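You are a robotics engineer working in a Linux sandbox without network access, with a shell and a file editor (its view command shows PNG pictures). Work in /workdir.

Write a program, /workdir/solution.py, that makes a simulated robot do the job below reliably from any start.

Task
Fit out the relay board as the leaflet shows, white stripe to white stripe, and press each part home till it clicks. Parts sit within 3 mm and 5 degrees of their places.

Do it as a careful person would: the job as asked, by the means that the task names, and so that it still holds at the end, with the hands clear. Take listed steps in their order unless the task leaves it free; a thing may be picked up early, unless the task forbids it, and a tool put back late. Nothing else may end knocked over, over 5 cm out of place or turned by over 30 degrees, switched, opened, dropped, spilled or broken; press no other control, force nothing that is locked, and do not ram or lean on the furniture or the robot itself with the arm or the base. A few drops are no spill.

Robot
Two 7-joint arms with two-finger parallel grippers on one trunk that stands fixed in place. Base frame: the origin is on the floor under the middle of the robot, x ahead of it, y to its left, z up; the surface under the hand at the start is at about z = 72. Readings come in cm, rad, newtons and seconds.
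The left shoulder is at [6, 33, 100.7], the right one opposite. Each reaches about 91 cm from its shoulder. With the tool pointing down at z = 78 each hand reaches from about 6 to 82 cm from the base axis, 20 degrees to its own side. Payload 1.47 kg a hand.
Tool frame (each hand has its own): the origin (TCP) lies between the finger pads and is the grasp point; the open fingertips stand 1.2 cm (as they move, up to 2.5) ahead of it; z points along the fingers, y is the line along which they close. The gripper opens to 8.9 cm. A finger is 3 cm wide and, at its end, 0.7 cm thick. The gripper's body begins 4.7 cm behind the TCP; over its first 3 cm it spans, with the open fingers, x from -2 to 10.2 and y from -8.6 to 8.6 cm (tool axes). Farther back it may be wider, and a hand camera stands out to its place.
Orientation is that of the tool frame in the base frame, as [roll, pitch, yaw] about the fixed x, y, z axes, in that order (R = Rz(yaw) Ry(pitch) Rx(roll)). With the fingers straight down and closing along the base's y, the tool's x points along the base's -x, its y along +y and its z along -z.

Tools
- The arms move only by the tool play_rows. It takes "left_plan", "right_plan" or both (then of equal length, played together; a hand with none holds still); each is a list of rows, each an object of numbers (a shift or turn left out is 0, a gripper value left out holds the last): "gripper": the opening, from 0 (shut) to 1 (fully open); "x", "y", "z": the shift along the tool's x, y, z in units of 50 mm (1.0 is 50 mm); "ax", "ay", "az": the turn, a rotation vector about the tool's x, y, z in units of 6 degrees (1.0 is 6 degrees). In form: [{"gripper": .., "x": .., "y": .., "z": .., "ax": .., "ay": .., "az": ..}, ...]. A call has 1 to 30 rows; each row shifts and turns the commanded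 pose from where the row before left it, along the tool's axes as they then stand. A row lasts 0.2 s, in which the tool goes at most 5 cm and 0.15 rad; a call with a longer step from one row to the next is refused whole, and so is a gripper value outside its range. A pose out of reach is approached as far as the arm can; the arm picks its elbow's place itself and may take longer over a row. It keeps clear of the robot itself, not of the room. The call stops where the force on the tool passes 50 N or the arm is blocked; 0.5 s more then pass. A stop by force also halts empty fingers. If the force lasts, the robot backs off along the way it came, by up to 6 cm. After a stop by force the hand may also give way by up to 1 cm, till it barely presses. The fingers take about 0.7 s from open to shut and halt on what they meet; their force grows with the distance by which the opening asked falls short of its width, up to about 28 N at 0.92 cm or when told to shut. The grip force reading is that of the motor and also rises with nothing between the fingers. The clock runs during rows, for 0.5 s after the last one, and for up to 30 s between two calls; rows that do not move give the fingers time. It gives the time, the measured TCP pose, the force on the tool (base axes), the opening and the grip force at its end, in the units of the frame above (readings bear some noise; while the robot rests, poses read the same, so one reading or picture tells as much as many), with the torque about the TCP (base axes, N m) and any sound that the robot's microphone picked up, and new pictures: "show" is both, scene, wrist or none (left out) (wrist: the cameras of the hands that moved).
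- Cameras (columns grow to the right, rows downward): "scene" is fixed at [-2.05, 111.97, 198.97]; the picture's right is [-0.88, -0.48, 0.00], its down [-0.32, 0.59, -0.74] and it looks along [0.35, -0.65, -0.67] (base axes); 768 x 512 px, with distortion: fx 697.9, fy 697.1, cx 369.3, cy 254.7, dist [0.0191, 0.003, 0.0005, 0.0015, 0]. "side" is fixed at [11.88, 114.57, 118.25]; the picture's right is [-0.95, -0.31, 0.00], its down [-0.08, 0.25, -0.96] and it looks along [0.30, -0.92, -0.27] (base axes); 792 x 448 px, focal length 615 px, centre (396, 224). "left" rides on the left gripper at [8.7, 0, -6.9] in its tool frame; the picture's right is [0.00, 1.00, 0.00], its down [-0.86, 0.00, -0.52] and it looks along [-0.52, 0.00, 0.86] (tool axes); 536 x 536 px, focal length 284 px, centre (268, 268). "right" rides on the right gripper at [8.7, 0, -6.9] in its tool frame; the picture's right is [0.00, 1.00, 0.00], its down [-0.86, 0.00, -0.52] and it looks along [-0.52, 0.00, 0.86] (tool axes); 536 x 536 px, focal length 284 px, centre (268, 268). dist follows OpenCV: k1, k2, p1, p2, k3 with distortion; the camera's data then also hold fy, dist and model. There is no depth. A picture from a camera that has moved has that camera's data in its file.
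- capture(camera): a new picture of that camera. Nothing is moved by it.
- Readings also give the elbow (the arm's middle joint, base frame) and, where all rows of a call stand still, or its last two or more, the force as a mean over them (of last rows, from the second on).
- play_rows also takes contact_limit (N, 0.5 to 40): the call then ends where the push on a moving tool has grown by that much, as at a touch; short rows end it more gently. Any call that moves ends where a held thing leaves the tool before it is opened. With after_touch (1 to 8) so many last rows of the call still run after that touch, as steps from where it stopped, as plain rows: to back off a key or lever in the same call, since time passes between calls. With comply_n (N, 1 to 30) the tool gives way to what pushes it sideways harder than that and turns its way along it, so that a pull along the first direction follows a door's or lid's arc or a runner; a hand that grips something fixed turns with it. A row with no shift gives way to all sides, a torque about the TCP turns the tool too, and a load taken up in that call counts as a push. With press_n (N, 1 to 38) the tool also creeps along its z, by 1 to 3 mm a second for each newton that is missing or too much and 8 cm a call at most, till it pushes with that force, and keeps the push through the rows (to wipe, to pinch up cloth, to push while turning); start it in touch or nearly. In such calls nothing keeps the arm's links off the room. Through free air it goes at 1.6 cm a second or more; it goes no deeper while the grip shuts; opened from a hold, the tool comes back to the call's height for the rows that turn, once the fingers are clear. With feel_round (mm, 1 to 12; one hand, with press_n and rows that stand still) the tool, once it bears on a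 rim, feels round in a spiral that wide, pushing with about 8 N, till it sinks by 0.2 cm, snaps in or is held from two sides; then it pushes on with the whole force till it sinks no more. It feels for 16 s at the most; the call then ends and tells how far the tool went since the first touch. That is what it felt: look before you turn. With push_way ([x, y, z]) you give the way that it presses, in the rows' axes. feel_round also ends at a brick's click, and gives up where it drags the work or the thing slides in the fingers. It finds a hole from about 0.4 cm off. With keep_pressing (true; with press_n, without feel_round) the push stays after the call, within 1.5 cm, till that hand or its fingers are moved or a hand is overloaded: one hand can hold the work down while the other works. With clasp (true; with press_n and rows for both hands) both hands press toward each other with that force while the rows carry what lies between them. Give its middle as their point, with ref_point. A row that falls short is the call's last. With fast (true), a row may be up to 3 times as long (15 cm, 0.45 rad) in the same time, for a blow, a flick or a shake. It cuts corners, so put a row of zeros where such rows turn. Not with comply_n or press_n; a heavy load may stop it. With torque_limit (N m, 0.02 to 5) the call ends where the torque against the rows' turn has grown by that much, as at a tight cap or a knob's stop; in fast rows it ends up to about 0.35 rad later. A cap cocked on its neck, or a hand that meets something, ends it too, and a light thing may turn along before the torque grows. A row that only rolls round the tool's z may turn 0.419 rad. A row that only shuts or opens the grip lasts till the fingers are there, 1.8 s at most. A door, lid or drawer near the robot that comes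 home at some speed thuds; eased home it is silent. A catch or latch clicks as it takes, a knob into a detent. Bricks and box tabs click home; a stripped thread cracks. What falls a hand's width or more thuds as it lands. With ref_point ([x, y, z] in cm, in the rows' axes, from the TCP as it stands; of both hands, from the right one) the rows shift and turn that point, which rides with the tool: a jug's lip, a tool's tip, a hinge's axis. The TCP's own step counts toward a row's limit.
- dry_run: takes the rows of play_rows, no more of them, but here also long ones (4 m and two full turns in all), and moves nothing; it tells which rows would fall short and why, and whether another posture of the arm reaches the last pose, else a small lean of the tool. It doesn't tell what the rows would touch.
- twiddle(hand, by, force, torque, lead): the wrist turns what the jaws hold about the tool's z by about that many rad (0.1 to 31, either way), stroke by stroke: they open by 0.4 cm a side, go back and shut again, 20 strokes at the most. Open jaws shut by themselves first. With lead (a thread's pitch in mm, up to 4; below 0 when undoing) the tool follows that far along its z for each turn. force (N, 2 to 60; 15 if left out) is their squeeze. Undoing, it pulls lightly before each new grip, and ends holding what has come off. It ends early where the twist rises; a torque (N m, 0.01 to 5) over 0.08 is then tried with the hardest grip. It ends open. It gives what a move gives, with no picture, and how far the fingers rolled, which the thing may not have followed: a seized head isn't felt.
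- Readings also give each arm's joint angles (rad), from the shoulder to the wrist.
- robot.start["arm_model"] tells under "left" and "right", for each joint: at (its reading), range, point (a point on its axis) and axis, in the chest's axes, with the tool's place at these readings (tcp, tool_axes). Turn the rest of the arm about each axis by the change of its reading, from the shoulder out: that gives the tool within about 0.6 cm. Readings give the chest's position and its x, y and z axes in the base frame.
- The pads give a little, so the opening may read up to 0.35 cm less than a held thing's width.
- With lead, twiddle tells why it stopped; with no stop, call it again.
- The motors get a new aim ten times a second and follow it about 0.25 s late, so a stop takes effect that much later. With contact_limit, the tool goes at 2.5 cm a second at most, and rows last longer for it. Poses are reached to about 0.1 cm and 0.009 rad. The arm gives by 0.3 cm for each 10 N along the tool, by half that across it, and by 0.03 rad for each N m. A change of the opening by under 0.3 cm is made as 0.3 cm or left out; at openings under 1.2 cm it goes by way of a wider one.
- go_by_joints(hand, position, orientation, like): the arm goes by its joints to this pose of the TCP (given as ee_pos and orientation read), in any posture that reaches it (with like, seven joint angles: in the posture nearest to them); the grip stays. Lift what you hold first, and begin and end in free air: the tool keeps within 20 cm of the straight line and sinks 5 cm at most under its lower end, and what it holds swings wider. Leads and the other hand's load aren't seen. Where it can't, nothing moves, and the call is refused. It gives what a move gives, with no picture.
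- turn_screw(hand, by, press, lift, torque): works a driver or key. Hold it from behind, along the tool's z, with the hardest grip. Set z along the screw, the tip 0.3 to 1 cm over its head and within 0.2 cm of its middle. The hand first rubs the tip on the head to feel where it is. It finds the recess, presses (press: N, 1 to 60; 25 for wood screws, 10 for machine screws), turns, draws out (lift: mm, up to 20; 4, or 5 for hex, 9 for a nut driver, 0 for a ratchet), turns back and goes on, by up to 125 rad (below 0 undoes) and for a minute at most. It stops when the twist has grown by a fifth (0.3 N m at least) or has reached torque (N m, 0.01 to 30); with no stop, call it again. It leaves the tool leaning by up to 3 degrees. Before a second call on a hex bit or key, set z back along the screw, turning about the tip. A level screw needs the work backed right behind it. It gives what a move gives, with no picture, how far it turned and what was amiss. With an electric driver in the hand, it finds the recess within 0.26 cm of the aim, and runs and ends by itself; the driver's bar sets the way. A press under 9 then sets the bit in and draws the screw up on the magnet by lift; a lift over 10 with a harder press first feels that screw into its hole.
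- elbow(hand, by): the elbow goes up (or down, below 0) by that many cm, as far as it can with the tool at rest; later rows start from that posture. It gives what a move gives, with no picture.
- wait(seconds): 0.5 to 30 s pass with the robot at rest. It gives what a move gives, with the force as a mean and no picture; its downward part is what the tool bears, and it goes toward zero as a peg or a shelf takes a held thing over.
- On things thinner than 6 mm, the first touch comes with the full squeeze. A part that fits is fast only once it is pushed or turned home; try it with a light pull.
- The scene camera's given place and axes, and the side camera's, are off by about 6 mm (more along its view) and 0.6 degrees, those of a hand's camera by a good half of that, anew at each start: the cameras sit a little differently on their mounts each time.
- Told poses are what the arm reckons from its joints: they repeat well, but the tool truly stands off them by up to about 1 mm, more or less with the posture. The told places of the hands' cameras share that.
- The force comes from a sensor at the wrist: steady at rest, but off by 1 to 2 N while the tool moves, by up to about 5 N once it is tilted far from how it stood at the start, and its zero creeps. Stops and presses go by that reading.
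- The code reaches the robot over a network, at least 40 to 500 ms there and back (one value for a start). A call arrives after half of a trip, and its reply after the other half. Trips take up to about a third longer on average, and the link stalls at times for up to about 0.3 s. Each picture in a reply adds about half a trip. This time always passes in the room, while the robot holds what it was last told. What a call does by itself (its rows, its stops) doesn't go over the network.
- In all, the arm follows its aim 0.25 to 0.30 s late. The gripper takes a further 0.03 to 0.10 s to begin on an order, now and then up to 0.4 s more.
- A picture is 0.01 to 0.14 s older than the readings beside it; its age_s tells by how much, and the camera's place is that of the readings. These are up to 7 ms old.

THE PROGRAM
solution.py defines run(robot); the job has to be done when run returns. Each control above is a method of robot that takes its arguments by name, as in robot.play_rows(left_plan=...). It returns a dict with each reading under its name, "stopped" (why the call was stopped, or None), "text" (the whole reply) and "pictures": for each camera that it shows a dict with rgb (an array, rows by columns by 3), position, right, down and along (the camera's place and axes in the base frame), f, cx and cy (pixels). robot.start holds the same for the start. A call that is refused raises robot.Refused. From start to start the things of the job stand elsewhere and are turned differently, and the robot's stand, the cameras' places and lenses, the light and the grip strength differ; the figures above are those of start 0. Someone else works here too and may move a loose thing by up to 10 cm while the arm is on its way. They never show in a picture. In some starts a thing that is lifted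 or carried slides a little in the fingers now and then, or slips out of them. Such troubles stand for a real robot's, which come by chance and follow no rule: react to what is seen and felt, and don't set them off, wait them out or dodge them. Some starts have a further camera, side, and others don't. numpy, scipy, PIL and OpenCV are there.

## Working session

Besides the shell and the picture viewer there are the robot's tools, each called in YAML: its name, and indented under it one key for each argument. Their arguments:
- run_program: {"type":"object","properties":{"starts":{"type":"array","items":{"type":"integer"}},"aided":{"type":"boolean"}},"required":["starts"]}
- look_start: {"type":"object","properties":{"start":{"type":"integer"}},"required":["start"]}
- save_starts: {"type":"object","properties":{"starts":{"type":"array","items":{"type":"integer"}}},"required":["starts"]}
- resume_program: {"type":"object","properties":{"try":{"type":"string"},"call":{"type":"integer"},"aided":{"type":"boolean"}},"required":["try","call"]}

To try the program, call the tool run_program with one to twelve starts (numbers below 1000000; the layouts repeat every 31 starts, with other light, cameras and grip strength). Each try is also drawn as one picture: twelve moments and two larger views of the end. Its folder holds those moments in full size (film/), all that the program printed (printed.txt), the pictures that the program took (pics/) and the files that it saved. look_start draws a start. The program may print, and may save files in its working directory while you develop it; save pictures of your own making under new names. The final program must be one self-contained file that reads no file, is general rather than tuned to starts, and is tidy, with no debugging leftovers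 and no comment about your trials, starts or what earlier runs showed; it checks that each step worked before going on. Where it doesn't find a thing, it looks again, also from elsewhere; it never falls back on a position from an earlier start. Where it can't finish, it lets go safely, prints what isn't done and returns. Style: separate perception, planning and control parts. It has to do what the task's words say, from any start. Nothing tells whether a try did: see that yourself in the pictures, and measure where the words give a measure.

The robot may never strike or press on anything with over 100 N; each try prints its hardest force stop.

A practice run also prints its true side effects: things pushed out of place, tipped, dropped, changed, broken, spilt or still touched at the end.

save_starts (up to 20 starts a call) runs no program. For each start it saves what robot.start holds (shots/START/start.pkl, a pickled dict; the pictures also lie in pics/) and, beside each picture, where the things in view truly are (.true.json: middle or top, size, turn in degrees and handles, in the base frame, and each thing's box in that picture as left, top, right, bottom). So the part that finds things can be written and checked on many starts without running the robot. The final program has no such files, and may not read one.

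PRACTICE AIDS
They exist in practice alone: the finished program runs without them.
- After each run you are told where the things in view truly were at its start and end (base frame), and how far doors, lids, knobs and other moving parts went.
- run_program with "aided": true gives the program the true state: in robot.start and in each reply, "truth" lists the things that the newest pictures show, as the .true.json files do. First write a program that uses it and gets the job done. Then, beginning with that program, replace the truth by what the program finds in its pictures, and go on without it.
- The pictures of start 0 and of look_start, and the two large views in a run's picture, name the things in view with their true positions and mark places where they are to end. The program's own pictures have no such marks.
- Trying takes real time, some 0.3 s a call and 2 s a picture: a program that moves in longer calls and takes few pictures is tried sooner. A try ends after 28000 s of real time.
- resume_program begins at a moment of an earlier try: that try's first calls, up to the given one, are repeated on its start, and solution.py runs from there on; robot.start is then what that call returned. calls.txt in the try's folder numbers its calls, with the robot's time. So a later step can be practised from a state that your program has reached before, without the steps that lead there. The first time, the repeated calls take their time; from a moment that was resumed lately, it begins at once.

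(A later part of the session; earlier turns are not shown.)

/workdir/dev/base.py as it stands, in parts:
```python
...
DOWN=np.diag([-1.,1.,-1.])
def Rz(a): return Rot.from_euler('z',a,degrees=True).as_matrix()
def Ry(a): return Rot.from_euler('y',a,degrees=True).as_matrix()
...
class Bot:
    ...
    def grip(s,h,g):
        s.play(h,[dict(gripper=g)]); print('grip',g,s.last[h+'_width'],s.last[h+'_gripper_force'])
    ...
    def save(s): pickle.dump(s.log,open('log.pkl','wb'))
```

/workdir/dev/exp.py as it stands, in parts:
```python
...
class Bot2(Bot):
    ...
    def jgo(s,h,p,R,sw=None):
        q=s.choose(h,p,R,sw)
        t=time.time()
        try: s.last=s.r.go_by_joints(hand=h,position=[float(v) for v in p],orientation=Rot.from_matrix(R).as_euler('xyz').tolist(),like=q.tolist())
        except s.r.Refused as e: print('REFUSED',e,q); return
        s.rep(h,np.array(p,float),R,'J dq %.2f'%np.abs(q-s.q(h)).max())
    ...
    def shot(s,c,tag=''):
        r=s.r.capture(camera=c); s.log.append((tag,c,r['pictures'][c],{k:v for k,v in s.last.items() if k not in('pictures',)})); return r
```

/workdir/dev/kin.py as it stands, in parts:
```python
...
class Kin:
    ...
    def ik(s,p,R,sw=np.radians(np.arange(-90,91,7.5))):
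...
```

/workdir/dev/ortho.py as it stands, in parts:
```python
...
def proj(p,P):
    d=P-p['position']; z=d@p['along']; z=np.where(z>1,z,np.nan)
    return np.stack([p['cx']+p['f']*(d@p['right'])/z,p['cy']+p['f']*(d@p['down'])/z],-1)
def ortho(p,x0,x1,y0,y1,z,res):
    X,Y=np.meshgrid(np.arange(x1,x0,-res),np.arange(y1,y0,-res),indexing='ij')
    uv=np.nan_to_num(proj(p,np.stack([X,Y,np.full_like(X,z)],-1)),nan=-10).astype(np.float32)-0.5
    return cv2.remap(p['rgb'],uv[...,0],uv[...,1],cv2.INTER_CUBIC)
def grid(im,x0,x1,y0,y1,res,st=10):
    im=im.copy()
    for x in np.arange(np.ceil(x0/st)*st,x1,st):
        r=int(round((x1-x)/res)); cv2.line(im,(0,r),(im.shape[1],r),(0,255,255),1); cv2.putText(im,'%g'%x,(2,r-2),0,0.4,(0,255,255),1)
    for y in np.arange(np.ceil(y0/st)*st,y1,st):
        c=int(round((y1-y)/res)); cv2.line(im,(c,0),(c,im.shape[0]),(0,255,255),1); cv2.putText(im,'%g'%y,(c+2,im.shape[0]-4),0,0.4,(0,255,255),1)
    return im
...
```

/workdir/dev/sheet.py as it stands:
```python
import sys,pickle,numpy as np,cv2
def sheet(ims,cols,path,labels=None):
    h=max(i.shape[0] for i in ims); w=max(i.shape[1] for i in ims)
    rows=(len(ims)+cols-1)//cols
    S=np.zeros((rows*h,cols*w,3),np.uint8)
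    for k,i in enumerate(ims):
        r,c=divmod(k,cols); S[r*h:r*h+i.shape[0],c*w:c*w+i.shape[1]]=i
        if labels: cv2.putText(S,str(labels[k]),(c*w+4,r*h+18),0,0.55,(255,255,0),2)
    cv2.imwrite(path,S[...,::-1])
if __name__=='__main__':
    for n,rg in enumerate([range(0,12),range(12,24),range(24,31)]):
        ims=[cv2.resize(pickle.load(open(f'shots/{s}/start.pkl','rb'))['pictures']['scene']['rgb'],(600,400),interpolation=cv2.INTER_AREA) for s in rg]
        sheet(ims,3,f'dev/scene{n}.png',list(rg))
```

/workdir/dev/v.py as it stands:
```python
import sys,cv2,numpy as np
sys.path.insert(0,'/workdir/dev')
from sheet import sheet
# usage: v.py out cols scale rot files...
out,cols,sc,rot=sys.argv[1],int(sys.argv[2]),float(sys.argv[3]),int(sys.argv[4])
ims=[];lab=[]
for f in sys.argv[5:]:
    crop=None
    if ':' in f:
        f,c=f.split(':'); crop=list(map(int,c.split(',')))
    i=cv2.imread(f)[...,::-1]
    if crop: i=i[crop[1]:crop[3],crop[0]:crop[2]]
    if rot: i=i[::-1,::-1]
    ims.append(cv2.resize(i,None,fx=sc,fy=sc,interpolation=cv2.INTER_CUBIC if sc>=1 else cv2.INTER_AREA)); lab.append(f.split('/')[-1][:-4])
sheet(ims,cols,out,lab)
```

```bash
cd /workdir; head -42 runs/005_start0/printed.txt; ls runs/005_start0/pics | grep png | tr '\n' ' '; P=runs/005_start0/pics; F=($(ls $P/*.png | tail -9)); python dev/v.py dev/a.png 3 1.0 0 ${F[@]}
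```

```text
J dq 0.01 r t 1.5 [ 45. -25.  98.] e [-0.04 -0.03 -0.01] r [-0.02 -0.    0.09] F [0.1, 0.2, 0.1] w 8.88 q [ 0.21 -0.25 -0.01  2.26 -0.    1.13 -2.94] sw 0 miny -46.9 
t: 1.5
left_ee_pos: [45.45, 8.71, 105.22]
left_orientation: [-3.142, 0.0, -3.14]
left_contact_force: [0.1, -0.2, 0.1]
left_ft_torque: [0.04, 0.01, 0.0]
left_width: 8.88
left_gripper_force: 0.0
left_joint angles: [0.473, -0.056, 0.077, 1.859, 0.003, 1.339, -2.59]
left_elbow: [9.01, 31.0, 130.22]
right_ee_pos: [44.96, -25.03, 97.99]
right_orientation: [3.142, 0.0, -3.14]
right_contact_force: [0.1, 0.2, 0.1]
right_ft_torque: [-0.02, 0.02, 0.0]
right_width: 8.88
right_gripper_force: 0.1
right_joint angles: [0.213, -0.248, -0.01, 2.262, -0.002, 1.127, -2.939]
right_elbow: [3.99, -33.51, 130.41]
chest position: [0.01, 0.0, 100.72]
chest axes: [[1.0, 0.0, 0.0], [0.0, 1.0, 0.0], [0.0, 0.0, 1.0]]
L r t 3.0 [ 50. -28.  90.] e [0.07 0.02 0.03] r [-0.02  0.11  0.09] F [0.2, -0.1, 0.4] w 8.88 q [ 0.18 -0.   -0.07  2.25  0.    0.9  -3.03] sw 0 miny -46.0 
L r t 4.6 [ 55. -32.  85.] e [ 0.    0.04 -0.01] r [0.09 0.   0.09] F [0.2, 0.1, 0.2] w 8.88 q [-0.23  0.23  0.26  2.13 -0.08  0.8  -3.06] sw 3 miny -47.9 
L r t 5.9 [ 55. -32.  80.] e [-0.08 -0.03 -0.03] r [-0.03  0.   -0.32] F [0.1, -0.1, 0.0] w 8.88 q [-0.22  0.33  0.24  2.16 -0.13  0.67 -3.03] sw 4 miny -48.4 
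still r t 8.9 [ 55 -32  80] e [-0.07 -0.03  0.  ] r [-0.02  0.   -0.38] F [-0.1, -0.2, 0.2] w 8.88 q [-0.22  0.33  0.24  2.16 -0.12  0.67 -3.03] sw 4 miny -48.4 
still r t 11.9 [ 55 -32  80] e [-0.07 -0.02  0.  ] r [-0.02  0.   -0.38] F [-0.2, -0.3, 0.2] w 8.88 q [-0.22  0.33  0.24  2.16 -0.12  0.67 -3.03] sw 4 miny -48.4 
still r t 14.8 [ 55 -32  80] e [-0.07 -0.02  0.  ] r [-0.02  0.   -0.38] F [-0.1, -0.3, 0.2] w 8.88 q [-0.22  0.33  0.24  2.16 -0.12  0.67 -3.03] sw 4 miny -48.4 
0.2mm r t 16.1 [ 55 -32  80] e [-0.07 -0.03  0.  ] r [-0.02  0.   -0.38] F [-0.1, -0.3, 0.4] w 8.88 q [-0.22  0.33  0.24  2.16 -0.12  0.67 -3.03] sw 4 miny -48.4 
0.2mm r t 17.2 [ 55 -32  80] e [-0.07 -0.03  0.  ] r [-0.02  0.   -0.38] F [-0.1, -0.2, 0.3] w 8.88 q [-0.22  0.33  0.24  2.16 -0.12  0.67 -3.03] sw 4 miny -48.4 
0.2mm r t 18.4 [ 55 -32  80] e [-0.07 -0.02  0.  ] r [-0.02  0.   -0.38] F [-0.2, -0.3, 0.2] w 8.88 q [-0.22  0.33  0.24  2.16 -0.12  0.67 -3.03] sw 4 miny -48.4 
0.2mm r t 19.5 [ 55 -32  80] e [-0.07 -0.03  0.  ] r [-0.02  0.   -0.38] F [-0.1, -0.3, 0.2] w 8.88 q [-0.22  0.33  0.24  2.16 -0.12  0.67 -3.03] sw 4 miny -48.4 
0.2mm r t 20.7 [ 55 -32  80] e [-0.16 -0.06  0.01] r [-0.02  0.   -0.38] F [-0.1, -0.2, 0.1] w 8.88 q [-0.22  0.33  0.24  2.16 -0.12  0.67 -3.03] sw 4 miny -48.4 
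0.2mm r t 21.8 [ 55 -32  80] e [-0.16 -0.05  0.01] r [-0.02  0.   -0.38] F [0.0, -0.3, 0.1] w 8.88 q [-0.22  0.33  0.24  2.16 -0.12  0.67 -3.03] sw 4 miny -48.4 
L r t 23.0 [ 55. -32.  80.] e [0.03 0.06 0.01] r [-0.03 -0.    0.09] F [0.0, 0.0, 0.1] w 8.88 q [-0.22  0.33  0.24  2.15 -0.13  0.67 -3.03] sw 5 miny -48.4 
L r t 24.2 [ 55. -32.  80.] e [-0.07 -0.02  0.02] r [-0.03 -0.    0.09] F [0.0, -0.2, 0.1] w 8.88 q [-0.22  0.33  0.24  2.16 -0.13  0.67 -3.03] sw 4 miny -48.4 
L r t 25.3 [ 55. -32.  80.] e [ 0.08 -0.05  0.  ] r [-0.03 -0.    0.09] F [0.1, -0.2, 0.1] w 8.88 q [-0.22  0.33  0.24  2.15 -0.13  0.67 -3.03] sw 5 miny -48.5 
L r t 26.4 [ 55. -32.  80.] e [0.   0.06 0.01] r [-0.03 -0.    0.09] F [0.0, -0.2, 0.1] w 8.88 q [-0.22  0.33  0.24  2.15 -0.13  0.67 -3.03] sw 5 miny -48.4 
J dq 0.01 r t 34.1 [ 55. -32.  80.] e [0.01 0.01 0.  ] r [ 0.09  0.11 -0.21] F [0.0, -0.2, 0.0] w 8.88 q [ 0.88  0.51 -0.9   2.13  0.58  0.77  2.76] sw -22 miny -36.6 
wait r t 36.0 [ 55 -32  80] e [ 0.02  0.02 -0.02] r [ 0.09  0.11 -0.21] F [0.0, -0.2, -0.1] w 8.88 q [ 0.88  0.51 -0.9   2.13  0.58  0.77  2.76] sw -22 miny -36.6 
wait r t 37.9 [ 55 -32  80] e [ 0.02  0.02 -0.02] r [ 0.09  0.11 -0.21] F [0.1, -0.1, 0.0] w 8.88 q [ 0.88  0.51 -0.9   2.13  0.58  0.77  2.76] sw -22 miny -36.6 
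real 28.529824256896973
J dq 0.02 l t 39.8 [62.  20.5 80. ] e [-0.01 -0.01 -0.04] r [ 0.09  0.11 -0.03] F [0.3, -0.1, 0.0] w 8.88 q [-0.02  0.57  0.27  1.78 -0.2   0.81 -2.79] sw 8 miny 11.3 
grip 1 8.88 0.0
000_left.png 000_right.png 000_scene.png 000_side.png 029_left.png 031_left.png 034_left.png 036_left.png 038_left.png 041_left.png 043_left.png 051_left.png 052_right.png 053_side.png 055_left.png 056_right.png 067_left.png 068_right.png 069_side.png 070_scene.png 
```

View /workdir/dev/a.png

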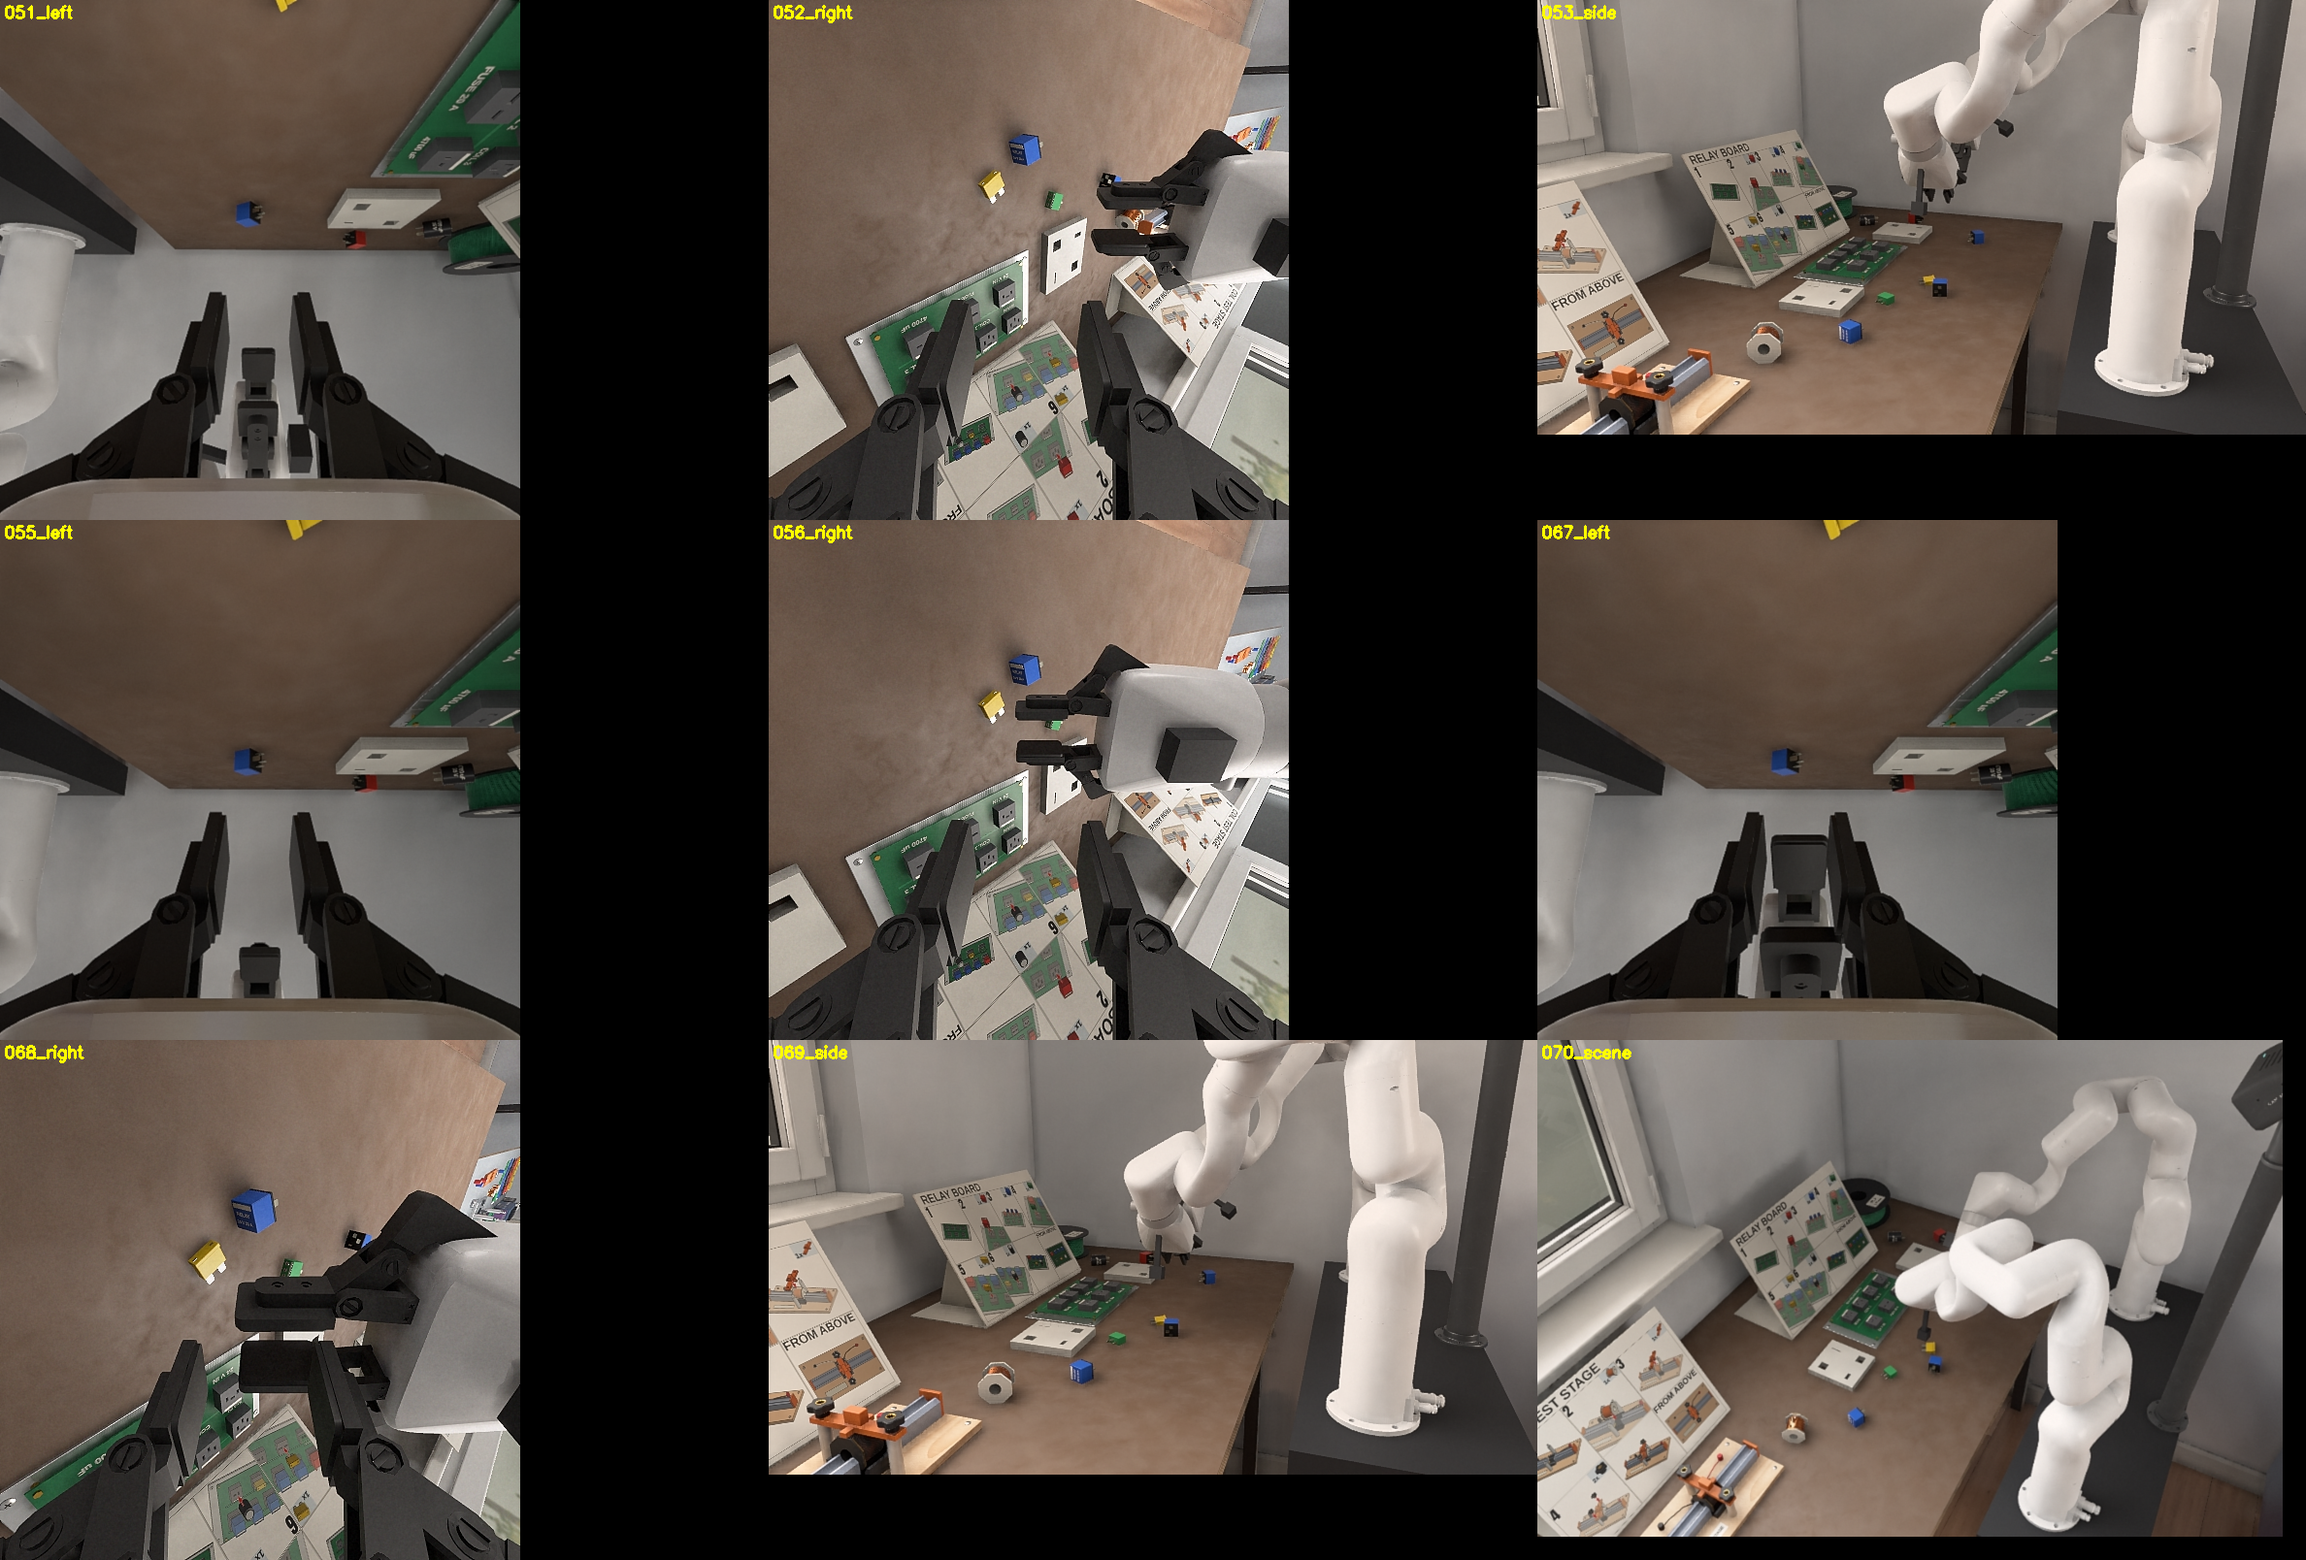

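```bash
cd /workdir; cat > solution.py <<'E'
import sys; sys.path.insert(0,'/workdir/dev')
from exp import *
def view(P,yaw,tilt,dist,ahead=-18):
    """tool pose whose camera sees P at 'dist', 'ahead' degrees from its axis"""
    R=Rz(yaw)@Ry(tilt)@DOWN
    a=np.radians(31.1+ahead); d=np.array([-np.sin(a),0,np.cos(a)])
    return np.array(P)-R@(np.array([8.7,0,-6.9])+dist*d),R
def run(robot):
    b=Bot2(robot)
    b.jgo('right',[38,-28,98],Rz(-30)@DOWN,-15)
    def look(h,P,yaw,tilt,dist,tag,ahead=-18):
        p,R=view(P,yaw,tilt,dist,ahead)
        q,w=b.k[h].ik(p,R)
        if not len(q): print('no ik',P,yaw,tilt,p); return
        if p[2]<77.5: print('low',p); return
        b.jgo(h,p,R); b.shot(h,tag)
    B=np.array([67,-2,75])
    for P,yaw,tilt,dist,ah in [(B,0,0,26,-5),(B+[0,3,0],0,0,18,-5),(B+[-2,5,0],0,0,14,-5),(B+[0,0,0],0,-15,22,-12),(B+[0,3,0],-40,0,20,-5),(B+[0,2,0],-90,0,22,-5),(B+[0,6,0],-90,0,15,-8),(B+[0,4,0],-140,0,22,-12),(B+[0,5,0],-180,0,20,-15),(B+[0,0,0],90,0,24,-8),(B+[0,0,0],45,0,20,-5)]:
        look('left',P,yaw,tilt,dist,'board',ah)
    for tag,P in [('relay',[42.6,10.5,73.4]),('fuse',[46.9,5.2,72.5]),('term',[51.6,17.5,72.7])]:
        for yaw in (60,0,-60,-120,-170,120):
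            t={t['name']+str(i):t for i,t in enumerate(b.last.get('truth',[]))}
            look('left',P,yaw,-12,15.5,tag,0)
    b.jgo('left',[40,25,98],DOWN)
    for P,yaw,tilt,dist,ah in [(B,0,0,26,-5),(B+[0,-4,0],20,0,17,-5),(B+[-2,-6,0],20,0,14,-5),(B+[0,-3,0],90,0,20,-5),(B+[0,-5,0],170,0,20,-15),(B+[0,-2,0],-80,0,22,-8)]:
        look('right',P,yaw,tilt,dist,'board',ah)
    for g in (1,0.6,0.3,0):
        b.jgo('right',[63,-24.5,79],Rz(10)@DOWN); b.grip('right',g); b.shot('right','fing')
    b.save()
E
```

```text
(no output)
```

run_program:
  starts: [0]
  aided: true

```text
start 0: the program ran to its end; ended at 147 s after 84 calls; force stops 0; side effects: none; picture: runs/006_start0/film.png
truly, at the start (base frame, cm): red relay middle [63.4, -36.6, 73.4], turned -24.0 degrees; blue relay middle [51.3, 32.4, 73.4], turned 69.0 degrees; blue relay middle [42.6, 10.5, 73.4], turned -76.0 degrees; blue relay middle [43.8, -24.5, 73.4], turned -148.0 degrees; terminal block middle [51.6, 17.5, 72.7], turned -21.0 degrees; yellow fuse middle [46.9, 5.2, 72.5], turned -64.0 degrees; large capacitor middle [75.1, -30.3, 73.5], turned -149.0 degrees; right parts holder middle [63.0, -24.5, 72.8], turned -90.0 degrees; left parts holder middle [63.0, 20.5, 72.8], turned -90.0 degrees
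truly, at the end (base frame, cm): red relay middle [63.4, -36.6, 73.4], turned -24.0 degrees; blue relay middle [51.3, 32.4, 73.4], turned 69.0 degrees; blue relay middle [48.7, 13.7, 73.4], turned -59.0 degrees; blue relay middle [43.8, -24.5, 73.4], turned -148.0 degrees; terminal block middle [51.6, 17.5, 72.7], turned -21.0 degrees; yellow fuse middle [46.9, 5.2, 72.5], turned -64.0 degrees; large capacitor middle [75.1, -30.3, 73.5], turned -149.0 degrees; right parts holder middle [63.0, -24.5, 72.8], turned -90.0 degrees; filament spool middle [92.5, -37.5, 75.2], turned -90.0 degrees; leaflet middle [87.8, -2.3, 85.3], turned -92.0 degrees; left parts holder middle [63.0, 20.5, 72.8], turned -90.0 degrees; new coil middle [61.5, 42.5, 74.5], turned -65.0 degrees
.5 
J dq 0.02 l t 96.3 [51.92 18.06 79.08] e [-0.    0.    0.05] r [-0.    0.17 -0.16] F [0.3, -0.4, 0.0] w 8.88 q [-0.61  0.54  0.88  2.12 -0.31  0.74  1.5 ] sw 23 miny 14.4 
J dq 0.02 l t 99.0 [52.24 17.61 79.08] e [-0.02  0.01  0.09] r [-0.19 -0.06  0.01] F [0.4, -0.4, 0.1] w 8.88 q [-0.4   0.57  0.74  1.96 -0.34  0.96  0.7 ] sw 22 miny 11.3 
J dq 0.01 l t 101.8 [51.92 16.94 79.08] e [-0.02  0.02  0.07] r [ 0.28 -0.07 -0.26] F [0.2, -0.1, -0.2] w 8.88 q [-0.31  0.56  0.77  1.97 -0.61  1.02 -0.24] sw 22 miny 7.8 
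J dq 0.01 l t 106.2 [40. 25. 98.] e [-0.01  0.    0.06] r [ 0.21 -0.11  0.02] F [0.1, -0.2, 0.1] w 8.88 q [ 0.75 -0.47 -0.45  2.4  -0.22  1.18 -2.71] sw 15 miny 16.5 
J dq 0.07 r t 108.9 [64.26 -2.   91.45] e [-0.02  0.06 -0.03] r [-0.21  0.17  0.21] F [0.2, 0.2, 0.2] w 8.88 q [ 0.77  0.78 -0.48  1.13  0.34  1.31 -2.82] sw -20 miny -33.3 
J dq 0.01 r t 117.1 [68.15 -5.58 83.37] e [-0.03 -0.01 -0.03] r [0.19 0.07 0.09] F [0.1, 0.0, -0.1] w 8.88 q [ 0.76  0.98 -0.63  1.1   0.55  1.22  2.96] sw -30 miny -33.2 
J dq 0.02 r t 119.0 [67.39 -7.13 80.67] e [0.03 0.03 0.02] r [0.19 0.07 0.2 ] F [-0.1, 0.0, -0.1] w 8.88 q [ 0.78  0.96 -0.63  1.22  0.56  1.13  2.92] sw -29 miny -33.3 
J dq 0.04 r t 122.1 [67.   -5.1  86.06] e [-0.02 -0.04  0.04] r [0.11 0.02 0.1 ] F [0.0, 0.0, -0.3] w 8.88 q [ 0.79  0.91 -0.63  1.14  0.51  1.24  1.76] sw -28 miny -33.4 
J dq 0.01 r t 125.4 [63.89 -6.45 87.32] e [-0.03 -0.02  0.01] r [ 0.2  -0.04 -0.2 ] F [-0.1, -0.1, -0.2] w 8.88 q [ 0.83  0.73 -0.58  1.38  0.42  1.15  0.38] sw -22 miny -33.6 
J dq 0.04 r t 129.2 [67.01 -4.07 88.34] e [-0.03  0.06  0.07] r [-0.08 -0.22 -0.02] F [0.0, 0.0, -0.1] w 8.88 q [ 0.74  0.89 -0.55  1.07  0.43  1.29 -1.49] sw -24 miny -33.1 
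J dq 0.00 r t 135.8 [ 63.  -24.5  79. ] e [ 0.03 -0.06  0.01] r [ 0.11 -0.1  -0.11] F [0.0, -0.1, -0.3] w 8.88 q [ 0.69  0.69 -0.64  1.76  0.52  0.87  2.78] sw -22 miny -34.3 
grip 1 8.88 0.0
J dq 0.00 r t 138.7 [ 63.  -24.5  79. ] e [ 0.04 -0.05  0.02] r [ 0.11 -0.1   0.  ] F [0.0, -0.2, -0.4] w 8.88 q [ 0.69  0.69 -0.64  1.76  0.52  0.87  2.78] sw -22 miny -34.3 
grip 0.6 5.29 0.1
J dq 0.00 r t 142.0 [ 63.  -24.5  79. ] e [ 0.04 -0.05  0.02] r [ 0.11 -0.1   0.  ] F [0.0, -0.2, -0.2] w 5.29 q [ 0.69  0.69 -0.64  1.76  0.52  0.87  2.78] sw -22 miny -34.3 
grip 0.3 2.69 0.0
J dq 0.00 r t 145.1 [ 63.  -24.5  79. ] e [ 0.04 -0.05  0.02] r [ 0.11 -0.1   0.  ] F [0.0, -0.2, -0.3] w 2.69 q [ 0.69  0.69 -0.64  1.76  0.52  0.87  2.78] sw -22 miny -34.3 
grip 0 0.0 22.4
```

```bash
cd /workdir; python - <<'E'
import pickle,sys,cv2,numpy as np
sys.path.insert(0,'dev')
from sheet import sheet
from ortho import *
L=pickle.load(open('runs/006_start0/log.pkl','rb'))
print([(i,l[0],l[1]) for i,l in enumerate(L)])
ims=[];lab=[]
for i,(tag,c,p,st) in enumerate(L):
    if tag in('relay','fuse','term'):
        P={'relay':[48.7,13.7,73.4],'fuse':[46.9,5.2,72.5],'term':[51.6,17.5,72.7]}[tag]
        u,v=proj(p,np.array(P)).round().astype(int)
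        im=cv2.getRectSubPix(p['rgb'],(110,110),(float(u),float(v)))[::-1,::-1]
        ims.append(cv2.resize(im,None,fx=3,fy=3,interpolation=cv2.INTER_CUBIC));lab.append(i)
sheet(ims,6,'dev/a.png',lab)
a=(58,76,-16.5,12.5)
ims=[grid(ortho(L[i][2],*a,75.0,0.03),*a,0.03,2) for i in (1,5,8,31)]
sheet(ims,2,'dev/b.png')
E
```

```text
[(0, 'board', 'left'), (1, 'board', 'left'), (2, 'board', 'left'), (3, 'board', 'left'), (4, 'board', 'left'), (5, 'board', 'left'), (6, 'board', 'left'), (7, 'board', 'left'), (8, 'board', 'left'), (9, 'board', 'left'), (10, 'board', 'left'), (11, 'relay', 'left'), (12, 'relay', 'left'), (13, 'relay', 'left'), (14, 'relay', 'left'), (15, 'relay', 'left'), (16, 'relay', 'left'), (17, 'fuse', 'left'), (18, 'fuse', 'left'), (19, 'fuse', 'left'), (20, 'fuse', 'left'), (21, 'fuse', 'left'), (22, 'fuse', 'left'), (23, 'term', 'left'), (24, 'term', 'left'), (25, 'term', 'left'), (26, 'term', 'left'), (27, 'term', 'left'), (28, 'term', 'left'), (29, 'board', 'right'), (30, 'board', 'right'), (31, 'board', 'right'), (32, 'board', 'right'), (33, 'board', 'right'), (34, 'board', 'right'), (35, 'fing', 'right'), (36, 'fing', 'right'), (37, 'fing', 'right'), (38, 'fing', 'right')]
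```

View /workdir/dev/a.png

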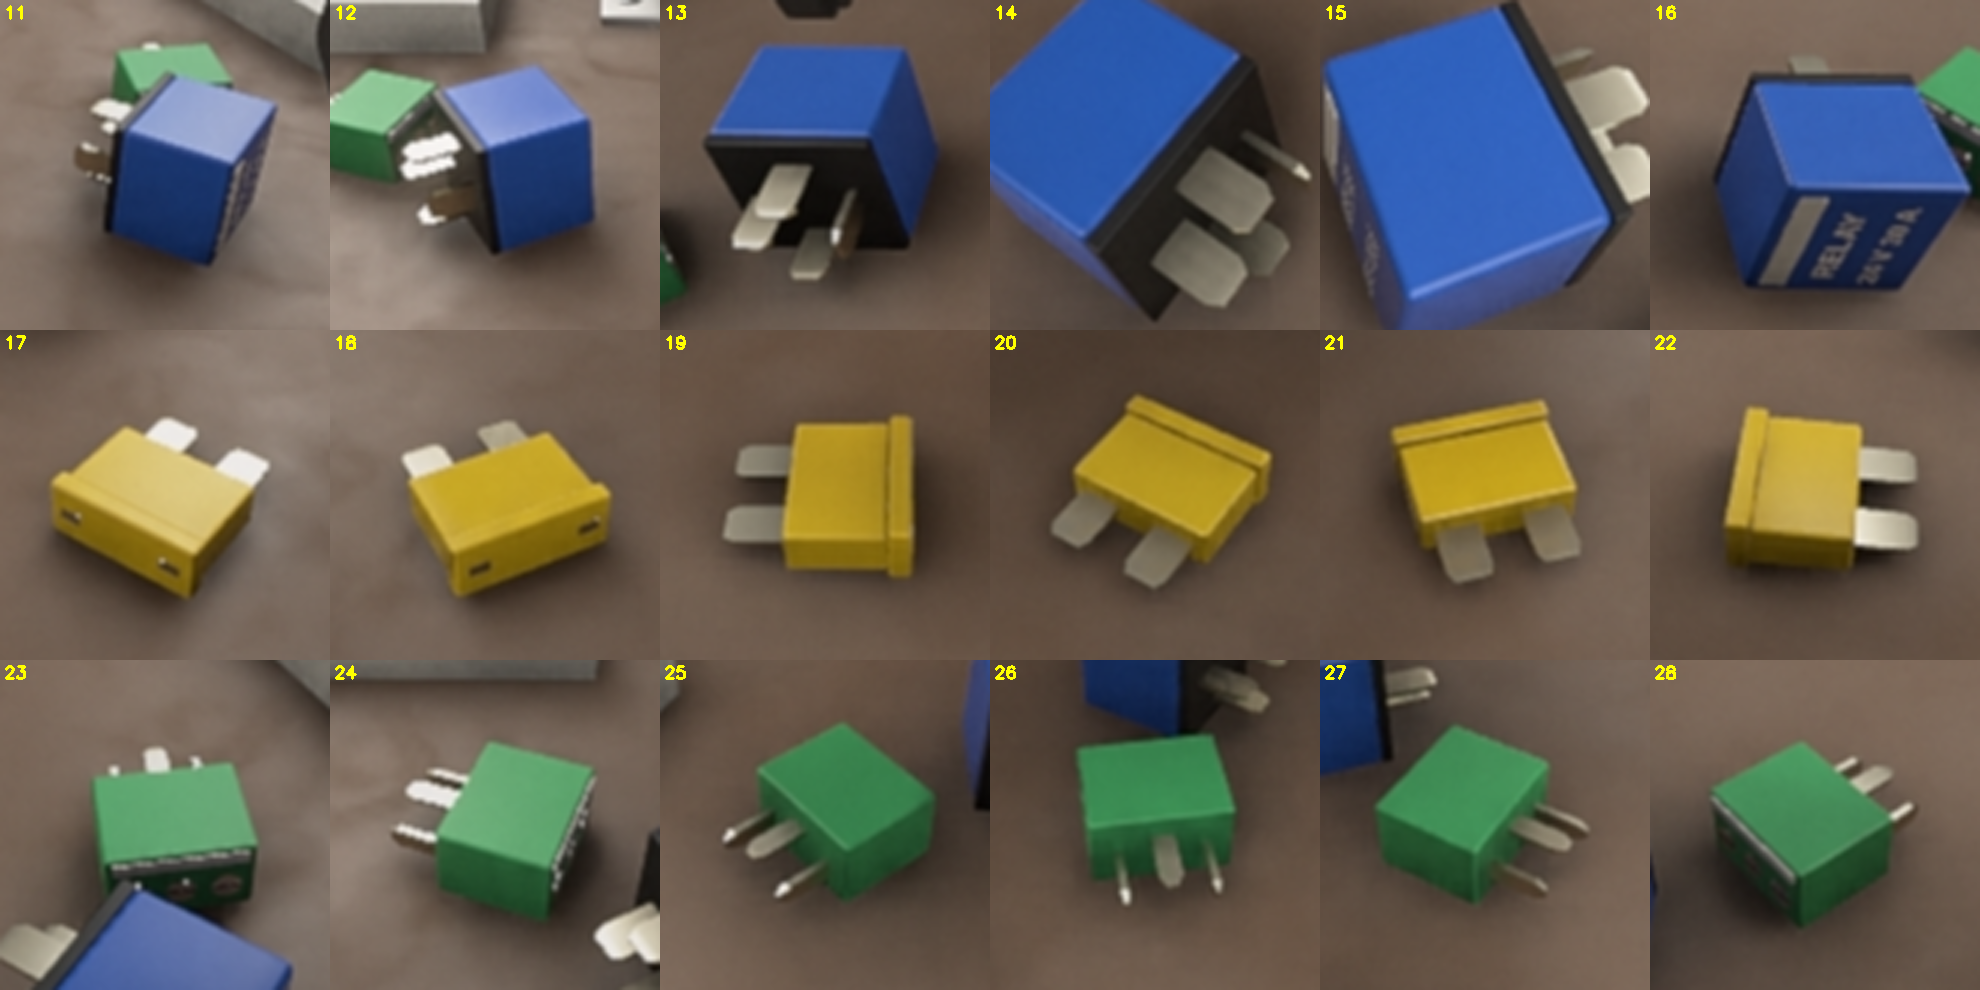

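View /workdir/dev/b.png

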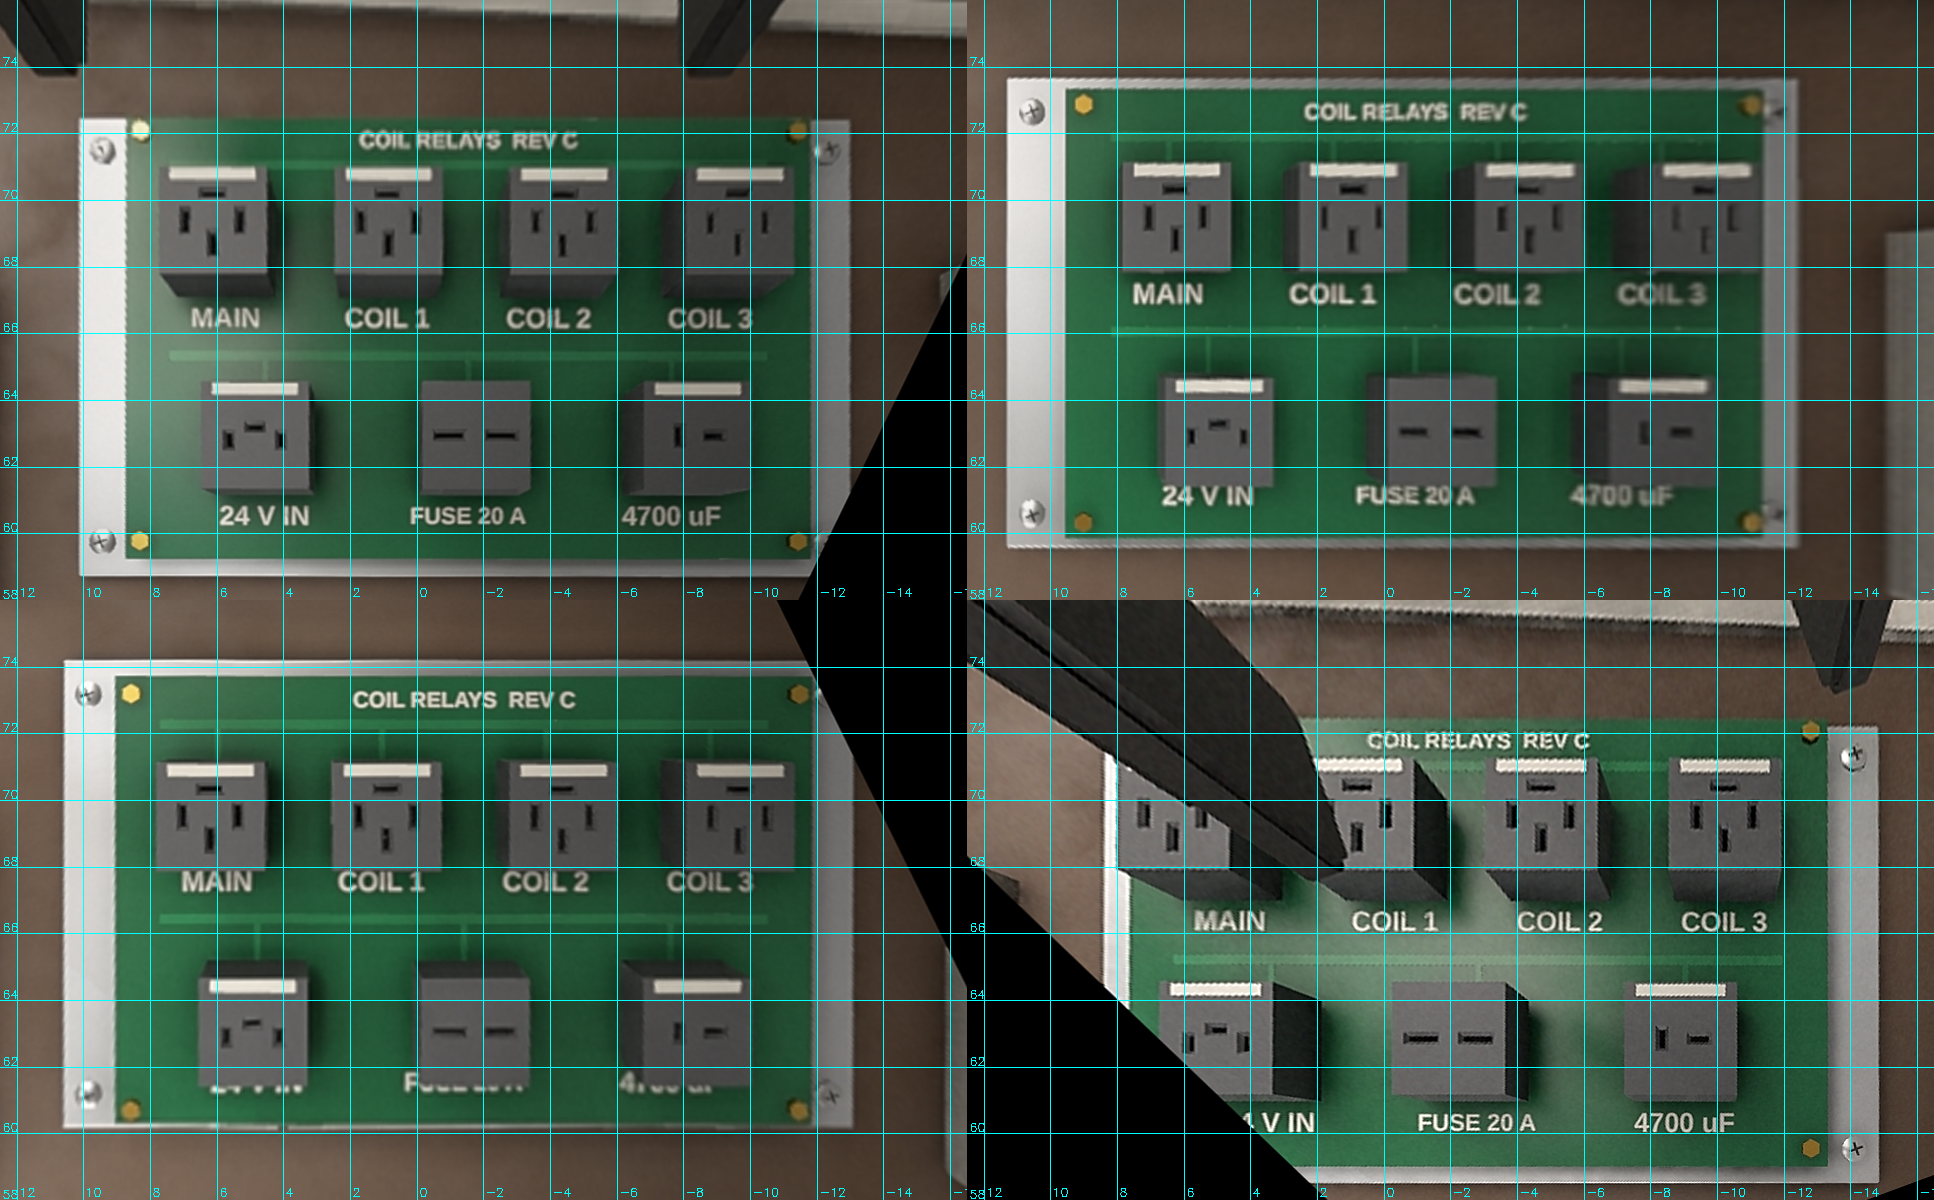

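```bash
cd /workdir; cat > dev/meas.py <<'E'
import pickle,sys,cv2,numpy as np
sys.path.insert(0,'/workdir/dev')
from scipy.spatial.transform import Rotation as Rot
from scipy.optimize import least_squares
from scipy import ndimage
from sheet import sheet
np.set_printoptions(precision=3,suppress=True,linewidth=170)
def T(v):
    M=np.eye(4);M[:3,:3]=Rot.from_rotvec(v[3:]).as_matrix();M[:3,3]=v[:3];return M
def cam(p):
    M=np.eye(4);M[:3,:3]=Rot.from_matrix(np.c_[p['right'],p['down'],p['along']]).as_matrix();M[:3,3]=p['position'];return M
def ap(M,P): return P@M[:3,:3].T+M[:3,3]
def pr(C,P):
    Q=(P-C[:3,3])@C[:3,:3];return 267.5+284.1*Q[...,:2]/Q[...,2:]
def samp(im,uv):
    s=uv.shape[:-1];uv=uv.reshape(len(uv),-1,2).astype(np.float32)
    return cv2.remap(im,uv[...,0],uv[...,1],cv2.INTER_CUBIC,borderMode=cv2.BORDER_REPLICATE).reshape(s+(-1,))
def search(im,uv,tg,R,pol):
    n=np.c_[tg[:,1],-tg[:,0]];s=np.arange(-R-1,R+1.01,0.25)
    prof=sum(samp(im,uv[:,None]+s[None,:,None]*n[:,None]+k*tg[:,None]) for k in(-1,0,1))/3
    d=ndimage.gaussian_filter1d(prof,2.5,axis=1,order=1)*4
    m=np.linalg.norm(d,axis=2); m=np.where(pol[:,None]!=0,np.maximum(0,d.sum(2)/1.73*pol[:,None]),m)
    pk=(m[:,1:-1]>m[:,:-2])&(m[:,1:-1]>=m[:,2:])&(np.abs(s[1:-1])<=R)
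    sc=np.where(pk,m[:,1:-1]*np.exp(-0.5*(s[1:-1]/R)**2*2),0);i=sc.argmax(1)+1;r=np.arange(len(uv))
    a,b,c=m[r,i-1],m[r,i],m[r,i+1];off=s[i]+0.25*0.5*(a-c)/np.minimum(a-2*b+c,-1e-6)
    return uv+n*off[:,None],n,np.where(sc.max(1)>0,b,0)
def rect(cx,cy,z,hx,hy,n,pol,m=0.12):
    c=np.array([[hx,hy],[-hx,hy],[-hx,-hy],[hx,-hy]]);out=[]
    for i in range(4):
        a,b=c[i],c[(i+1)%4];k=n[i%2];t=np.linspace(m,1-m,k)[:,None] if k>1 else np.array([[.5]])
        P=a+(b-a)*t;d=(b-a)/np.linalg.norm(b-a)
        out.append(np.c_[P+[cx,cy],np.full(k,z),np.tile(np.r_[d,0],(k,1)),np.full(k,pol)])
    return np.concatenate(out)
E
cat > dev/measboard.py <<'E'
from meas import *
L=[l for l in pickle.load(open('/workdir/runs/006_start0/log.pkl','rb')) if l[0]=='board']
names='pitch row npitch half sx shx shy px phx phy pz ax ahx ahy az'.split()
g0=np.array([5.35,3.25,6.7,1.68,1.36,0.2,1.3,0.1,7.4,11.3,-1.8,0.1,8.2,13.5,-2.5])
def model(g):
    d=dict(zip(names,g));E=[]
    S=[(d['row'],d['pitch']*k) for k in(1.5,.5,-.5,-1.5)]+[(-d['row'],d['npitch']*k) for k in(1,0,-1)]
    for i,(x,y) in enumerate(S):
        E.append(rect(x,y,0,d['half'],d['half'],(6,6),0))
        if i!=5:E.append(rect(x+d['sx'],y,0.01,d['shx'],d['shy'],(1,6),1))
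    E.append(rect(d['px'],0,d['pz'],d['phx'],d['phy'],(20,30),0))
    E.append(rect(d['ax'],0,d['az'],d['ahx'],d['ahy'],(20,30),0)[np.r_[20:50,70:100]])
    return np.concatenate(E)
def unpack(x):
    return x[:len(g0)],x[15:21],{'left':x[21:27],'right':x[27:33]},x[33:].reshape(-1,6)
def poses(x):
    g,b,m,dv=unpack(x);return [cam(l[2])@T(m[l[1]])@T(dv[i]) for i,l in enumerate(L)]
x=np.r_[g0,66.3,-1.9,74.9,0,0,0,np.zeros(12),np.zeros(6*len(L))]
for it,R in enumerate([6,6,5,4,3,3,2,2,1.5,1.5]):
    g,b,m,dv=unpack(x);E=model(g);P=ap(T(b),E[:,:3]);D=E[:,3:6]@T(b)[:3,:3].T;obs=[]
    for l,C in zip(L,poses(x)):
        uv=pr(C,P);tg=pr(C,P+0.05*D)-uv;tg/=np.linalg.norm(tg,axis=1)[:,None]
        q,n,st=search(l[2]['rgb'].astype(np.float32),uv,tg,R,-E[:,6])
        ok=(st>5)&(uv>8).all(1)&(uv[:,0]<528)&(uv[:,1]<480)&~((uv[:,1]>315)&(np.abs(uv[:,0]-268)>90))
        if it<3: ok&=E[:,6]!=0
        obs.append((ok,q[ok],n[ok]))
    def res(x):
        g,b,m,dv=unpack(x);P=ap(T(b),model(g)[:,:3])
        r=[((pr(C,P[ok])-q)*n).sum(1)/0.5 for C,(ok,q,n) in zip(poses(x),obs)]
        return np.concatenate(r+[(g-g0)/0.3,(dv/[.03,.03,.03,.001,.001,.001]).ravel()])
    s=least_squares(res,x,loss='cauchy',f_scale=1.0 if it>2 else 3,max_nfev=8,x_scale='jac');x=s.x
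    print(it,np.median(np.abs(s.fun))*0.5,len(s.fun))
g,b,m,dv=unpack(x);print(dict(zip(names,g.round(3).tolist())));print(b,m);print(dv*[1,1,1,57.3,57.3,57.3])
pickle.dump((x,poses(x),b,m),open('/workdir/dev/board0.pkl','wb'))
ims=[]
for i in(1,6,8,13):
    im=cv2.resize(L[i][2]['rgb'],None,fx=2,fy=2,interpolation=cv2.INTER_CUBIC)
    for u in pr(poses(x)[i],ap(T(b),model(g)[:,:3])): cv2.circle(im,tuple(((u*2+.5)*16).astype(int)),16,(255,0,0),-1,cv2.LINE_AA,4)
    ims.append(im[200:800,80:1000])
sheet(ims,2,'/workdir/dev/a.png')
E
cd dev; time python measboard.py
```

```text
0 0.7738232972819786 1426
1 0.2078825942108724 1454
2 0.11954823316943831 1444
3 0.6359759517865473 6380
4 0.28030579371151676 6252
5 0.23397198199469776 6356
6 0.20373879500720746 6379
7 0.18306514044184033 6412
8 0.18309503946829794 6383
9 0.1835581471807805 6401
{'pitch': 5.396, 'row': 3.297, 'npitch': 6.797, 'half': 1.654, 'sx': 1.445, 'shx': -0.186, 'shy': 1.318, 'px': 0.211, 'phx': 7.507, 'phy': 11.499, 'pz': -1.555, 'ax': 0.292, 'ahx': 8.037, 'ahy': 13.5, 'az': -2.391}
[66.233 -1.851 74.665 -0.    -0.001  0.003] {'left': array([-0.007, -0.083, -0.084, -0.001,  0.001, -0.004]), 'right': array([ 0.153, -0.202, -2.491, -0.005, -0.003, -0.005])}
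[[ 0.007  0.003 -0.005 -0.003 -0.007 -0.001]
 [-0.016 -0.001 -0.004 -0.014  0.017 -0.001]
 [-0.011 -0.027  0.012 -0.007  0.011  0.007]
 [-0.005 -0.004  0.018  0.019 -0.016  0.01 ]
 [-0.088 -0.137 -0.017 -0.395  0.202  0.113]
 [ 0.012  0.02  -0.008  0.024 -0.077 -0.032]
 [-0.008 -0.009 -0.011  0.003 -0.034 -0.026]
 [ 0.004 -0.006 -0.005 -0.008  0.008  0.018]
 [ 0.004  0.015 -0.003 -0.002  0.013  0.01 ]
 [-0.082  0.005  0.011  0.02   0.181  0.098]
 [ 0.02  -0.019  0.005 -0.034 -0.069 -0.048]
 [ 0.107 -0.016  3.104  0.163 -0.019  0.009]
 [ 0.367  0.213  3.229  0.356  0.24  -0.019]
 [ 0.092 -0.02   3.181 -0.231  0.164 -0.008]
 [-0.175  0.176  3.203  0.338  0.337  0.131]
 [ 0.011  0.261  2.755  2.788 -1.046  1.789]
 [ 0.022 -0.09   3.048  0.208  0.009 -0.045]]
real	0m17.477s
user	0m21.397s
sys	0m0.295s
```

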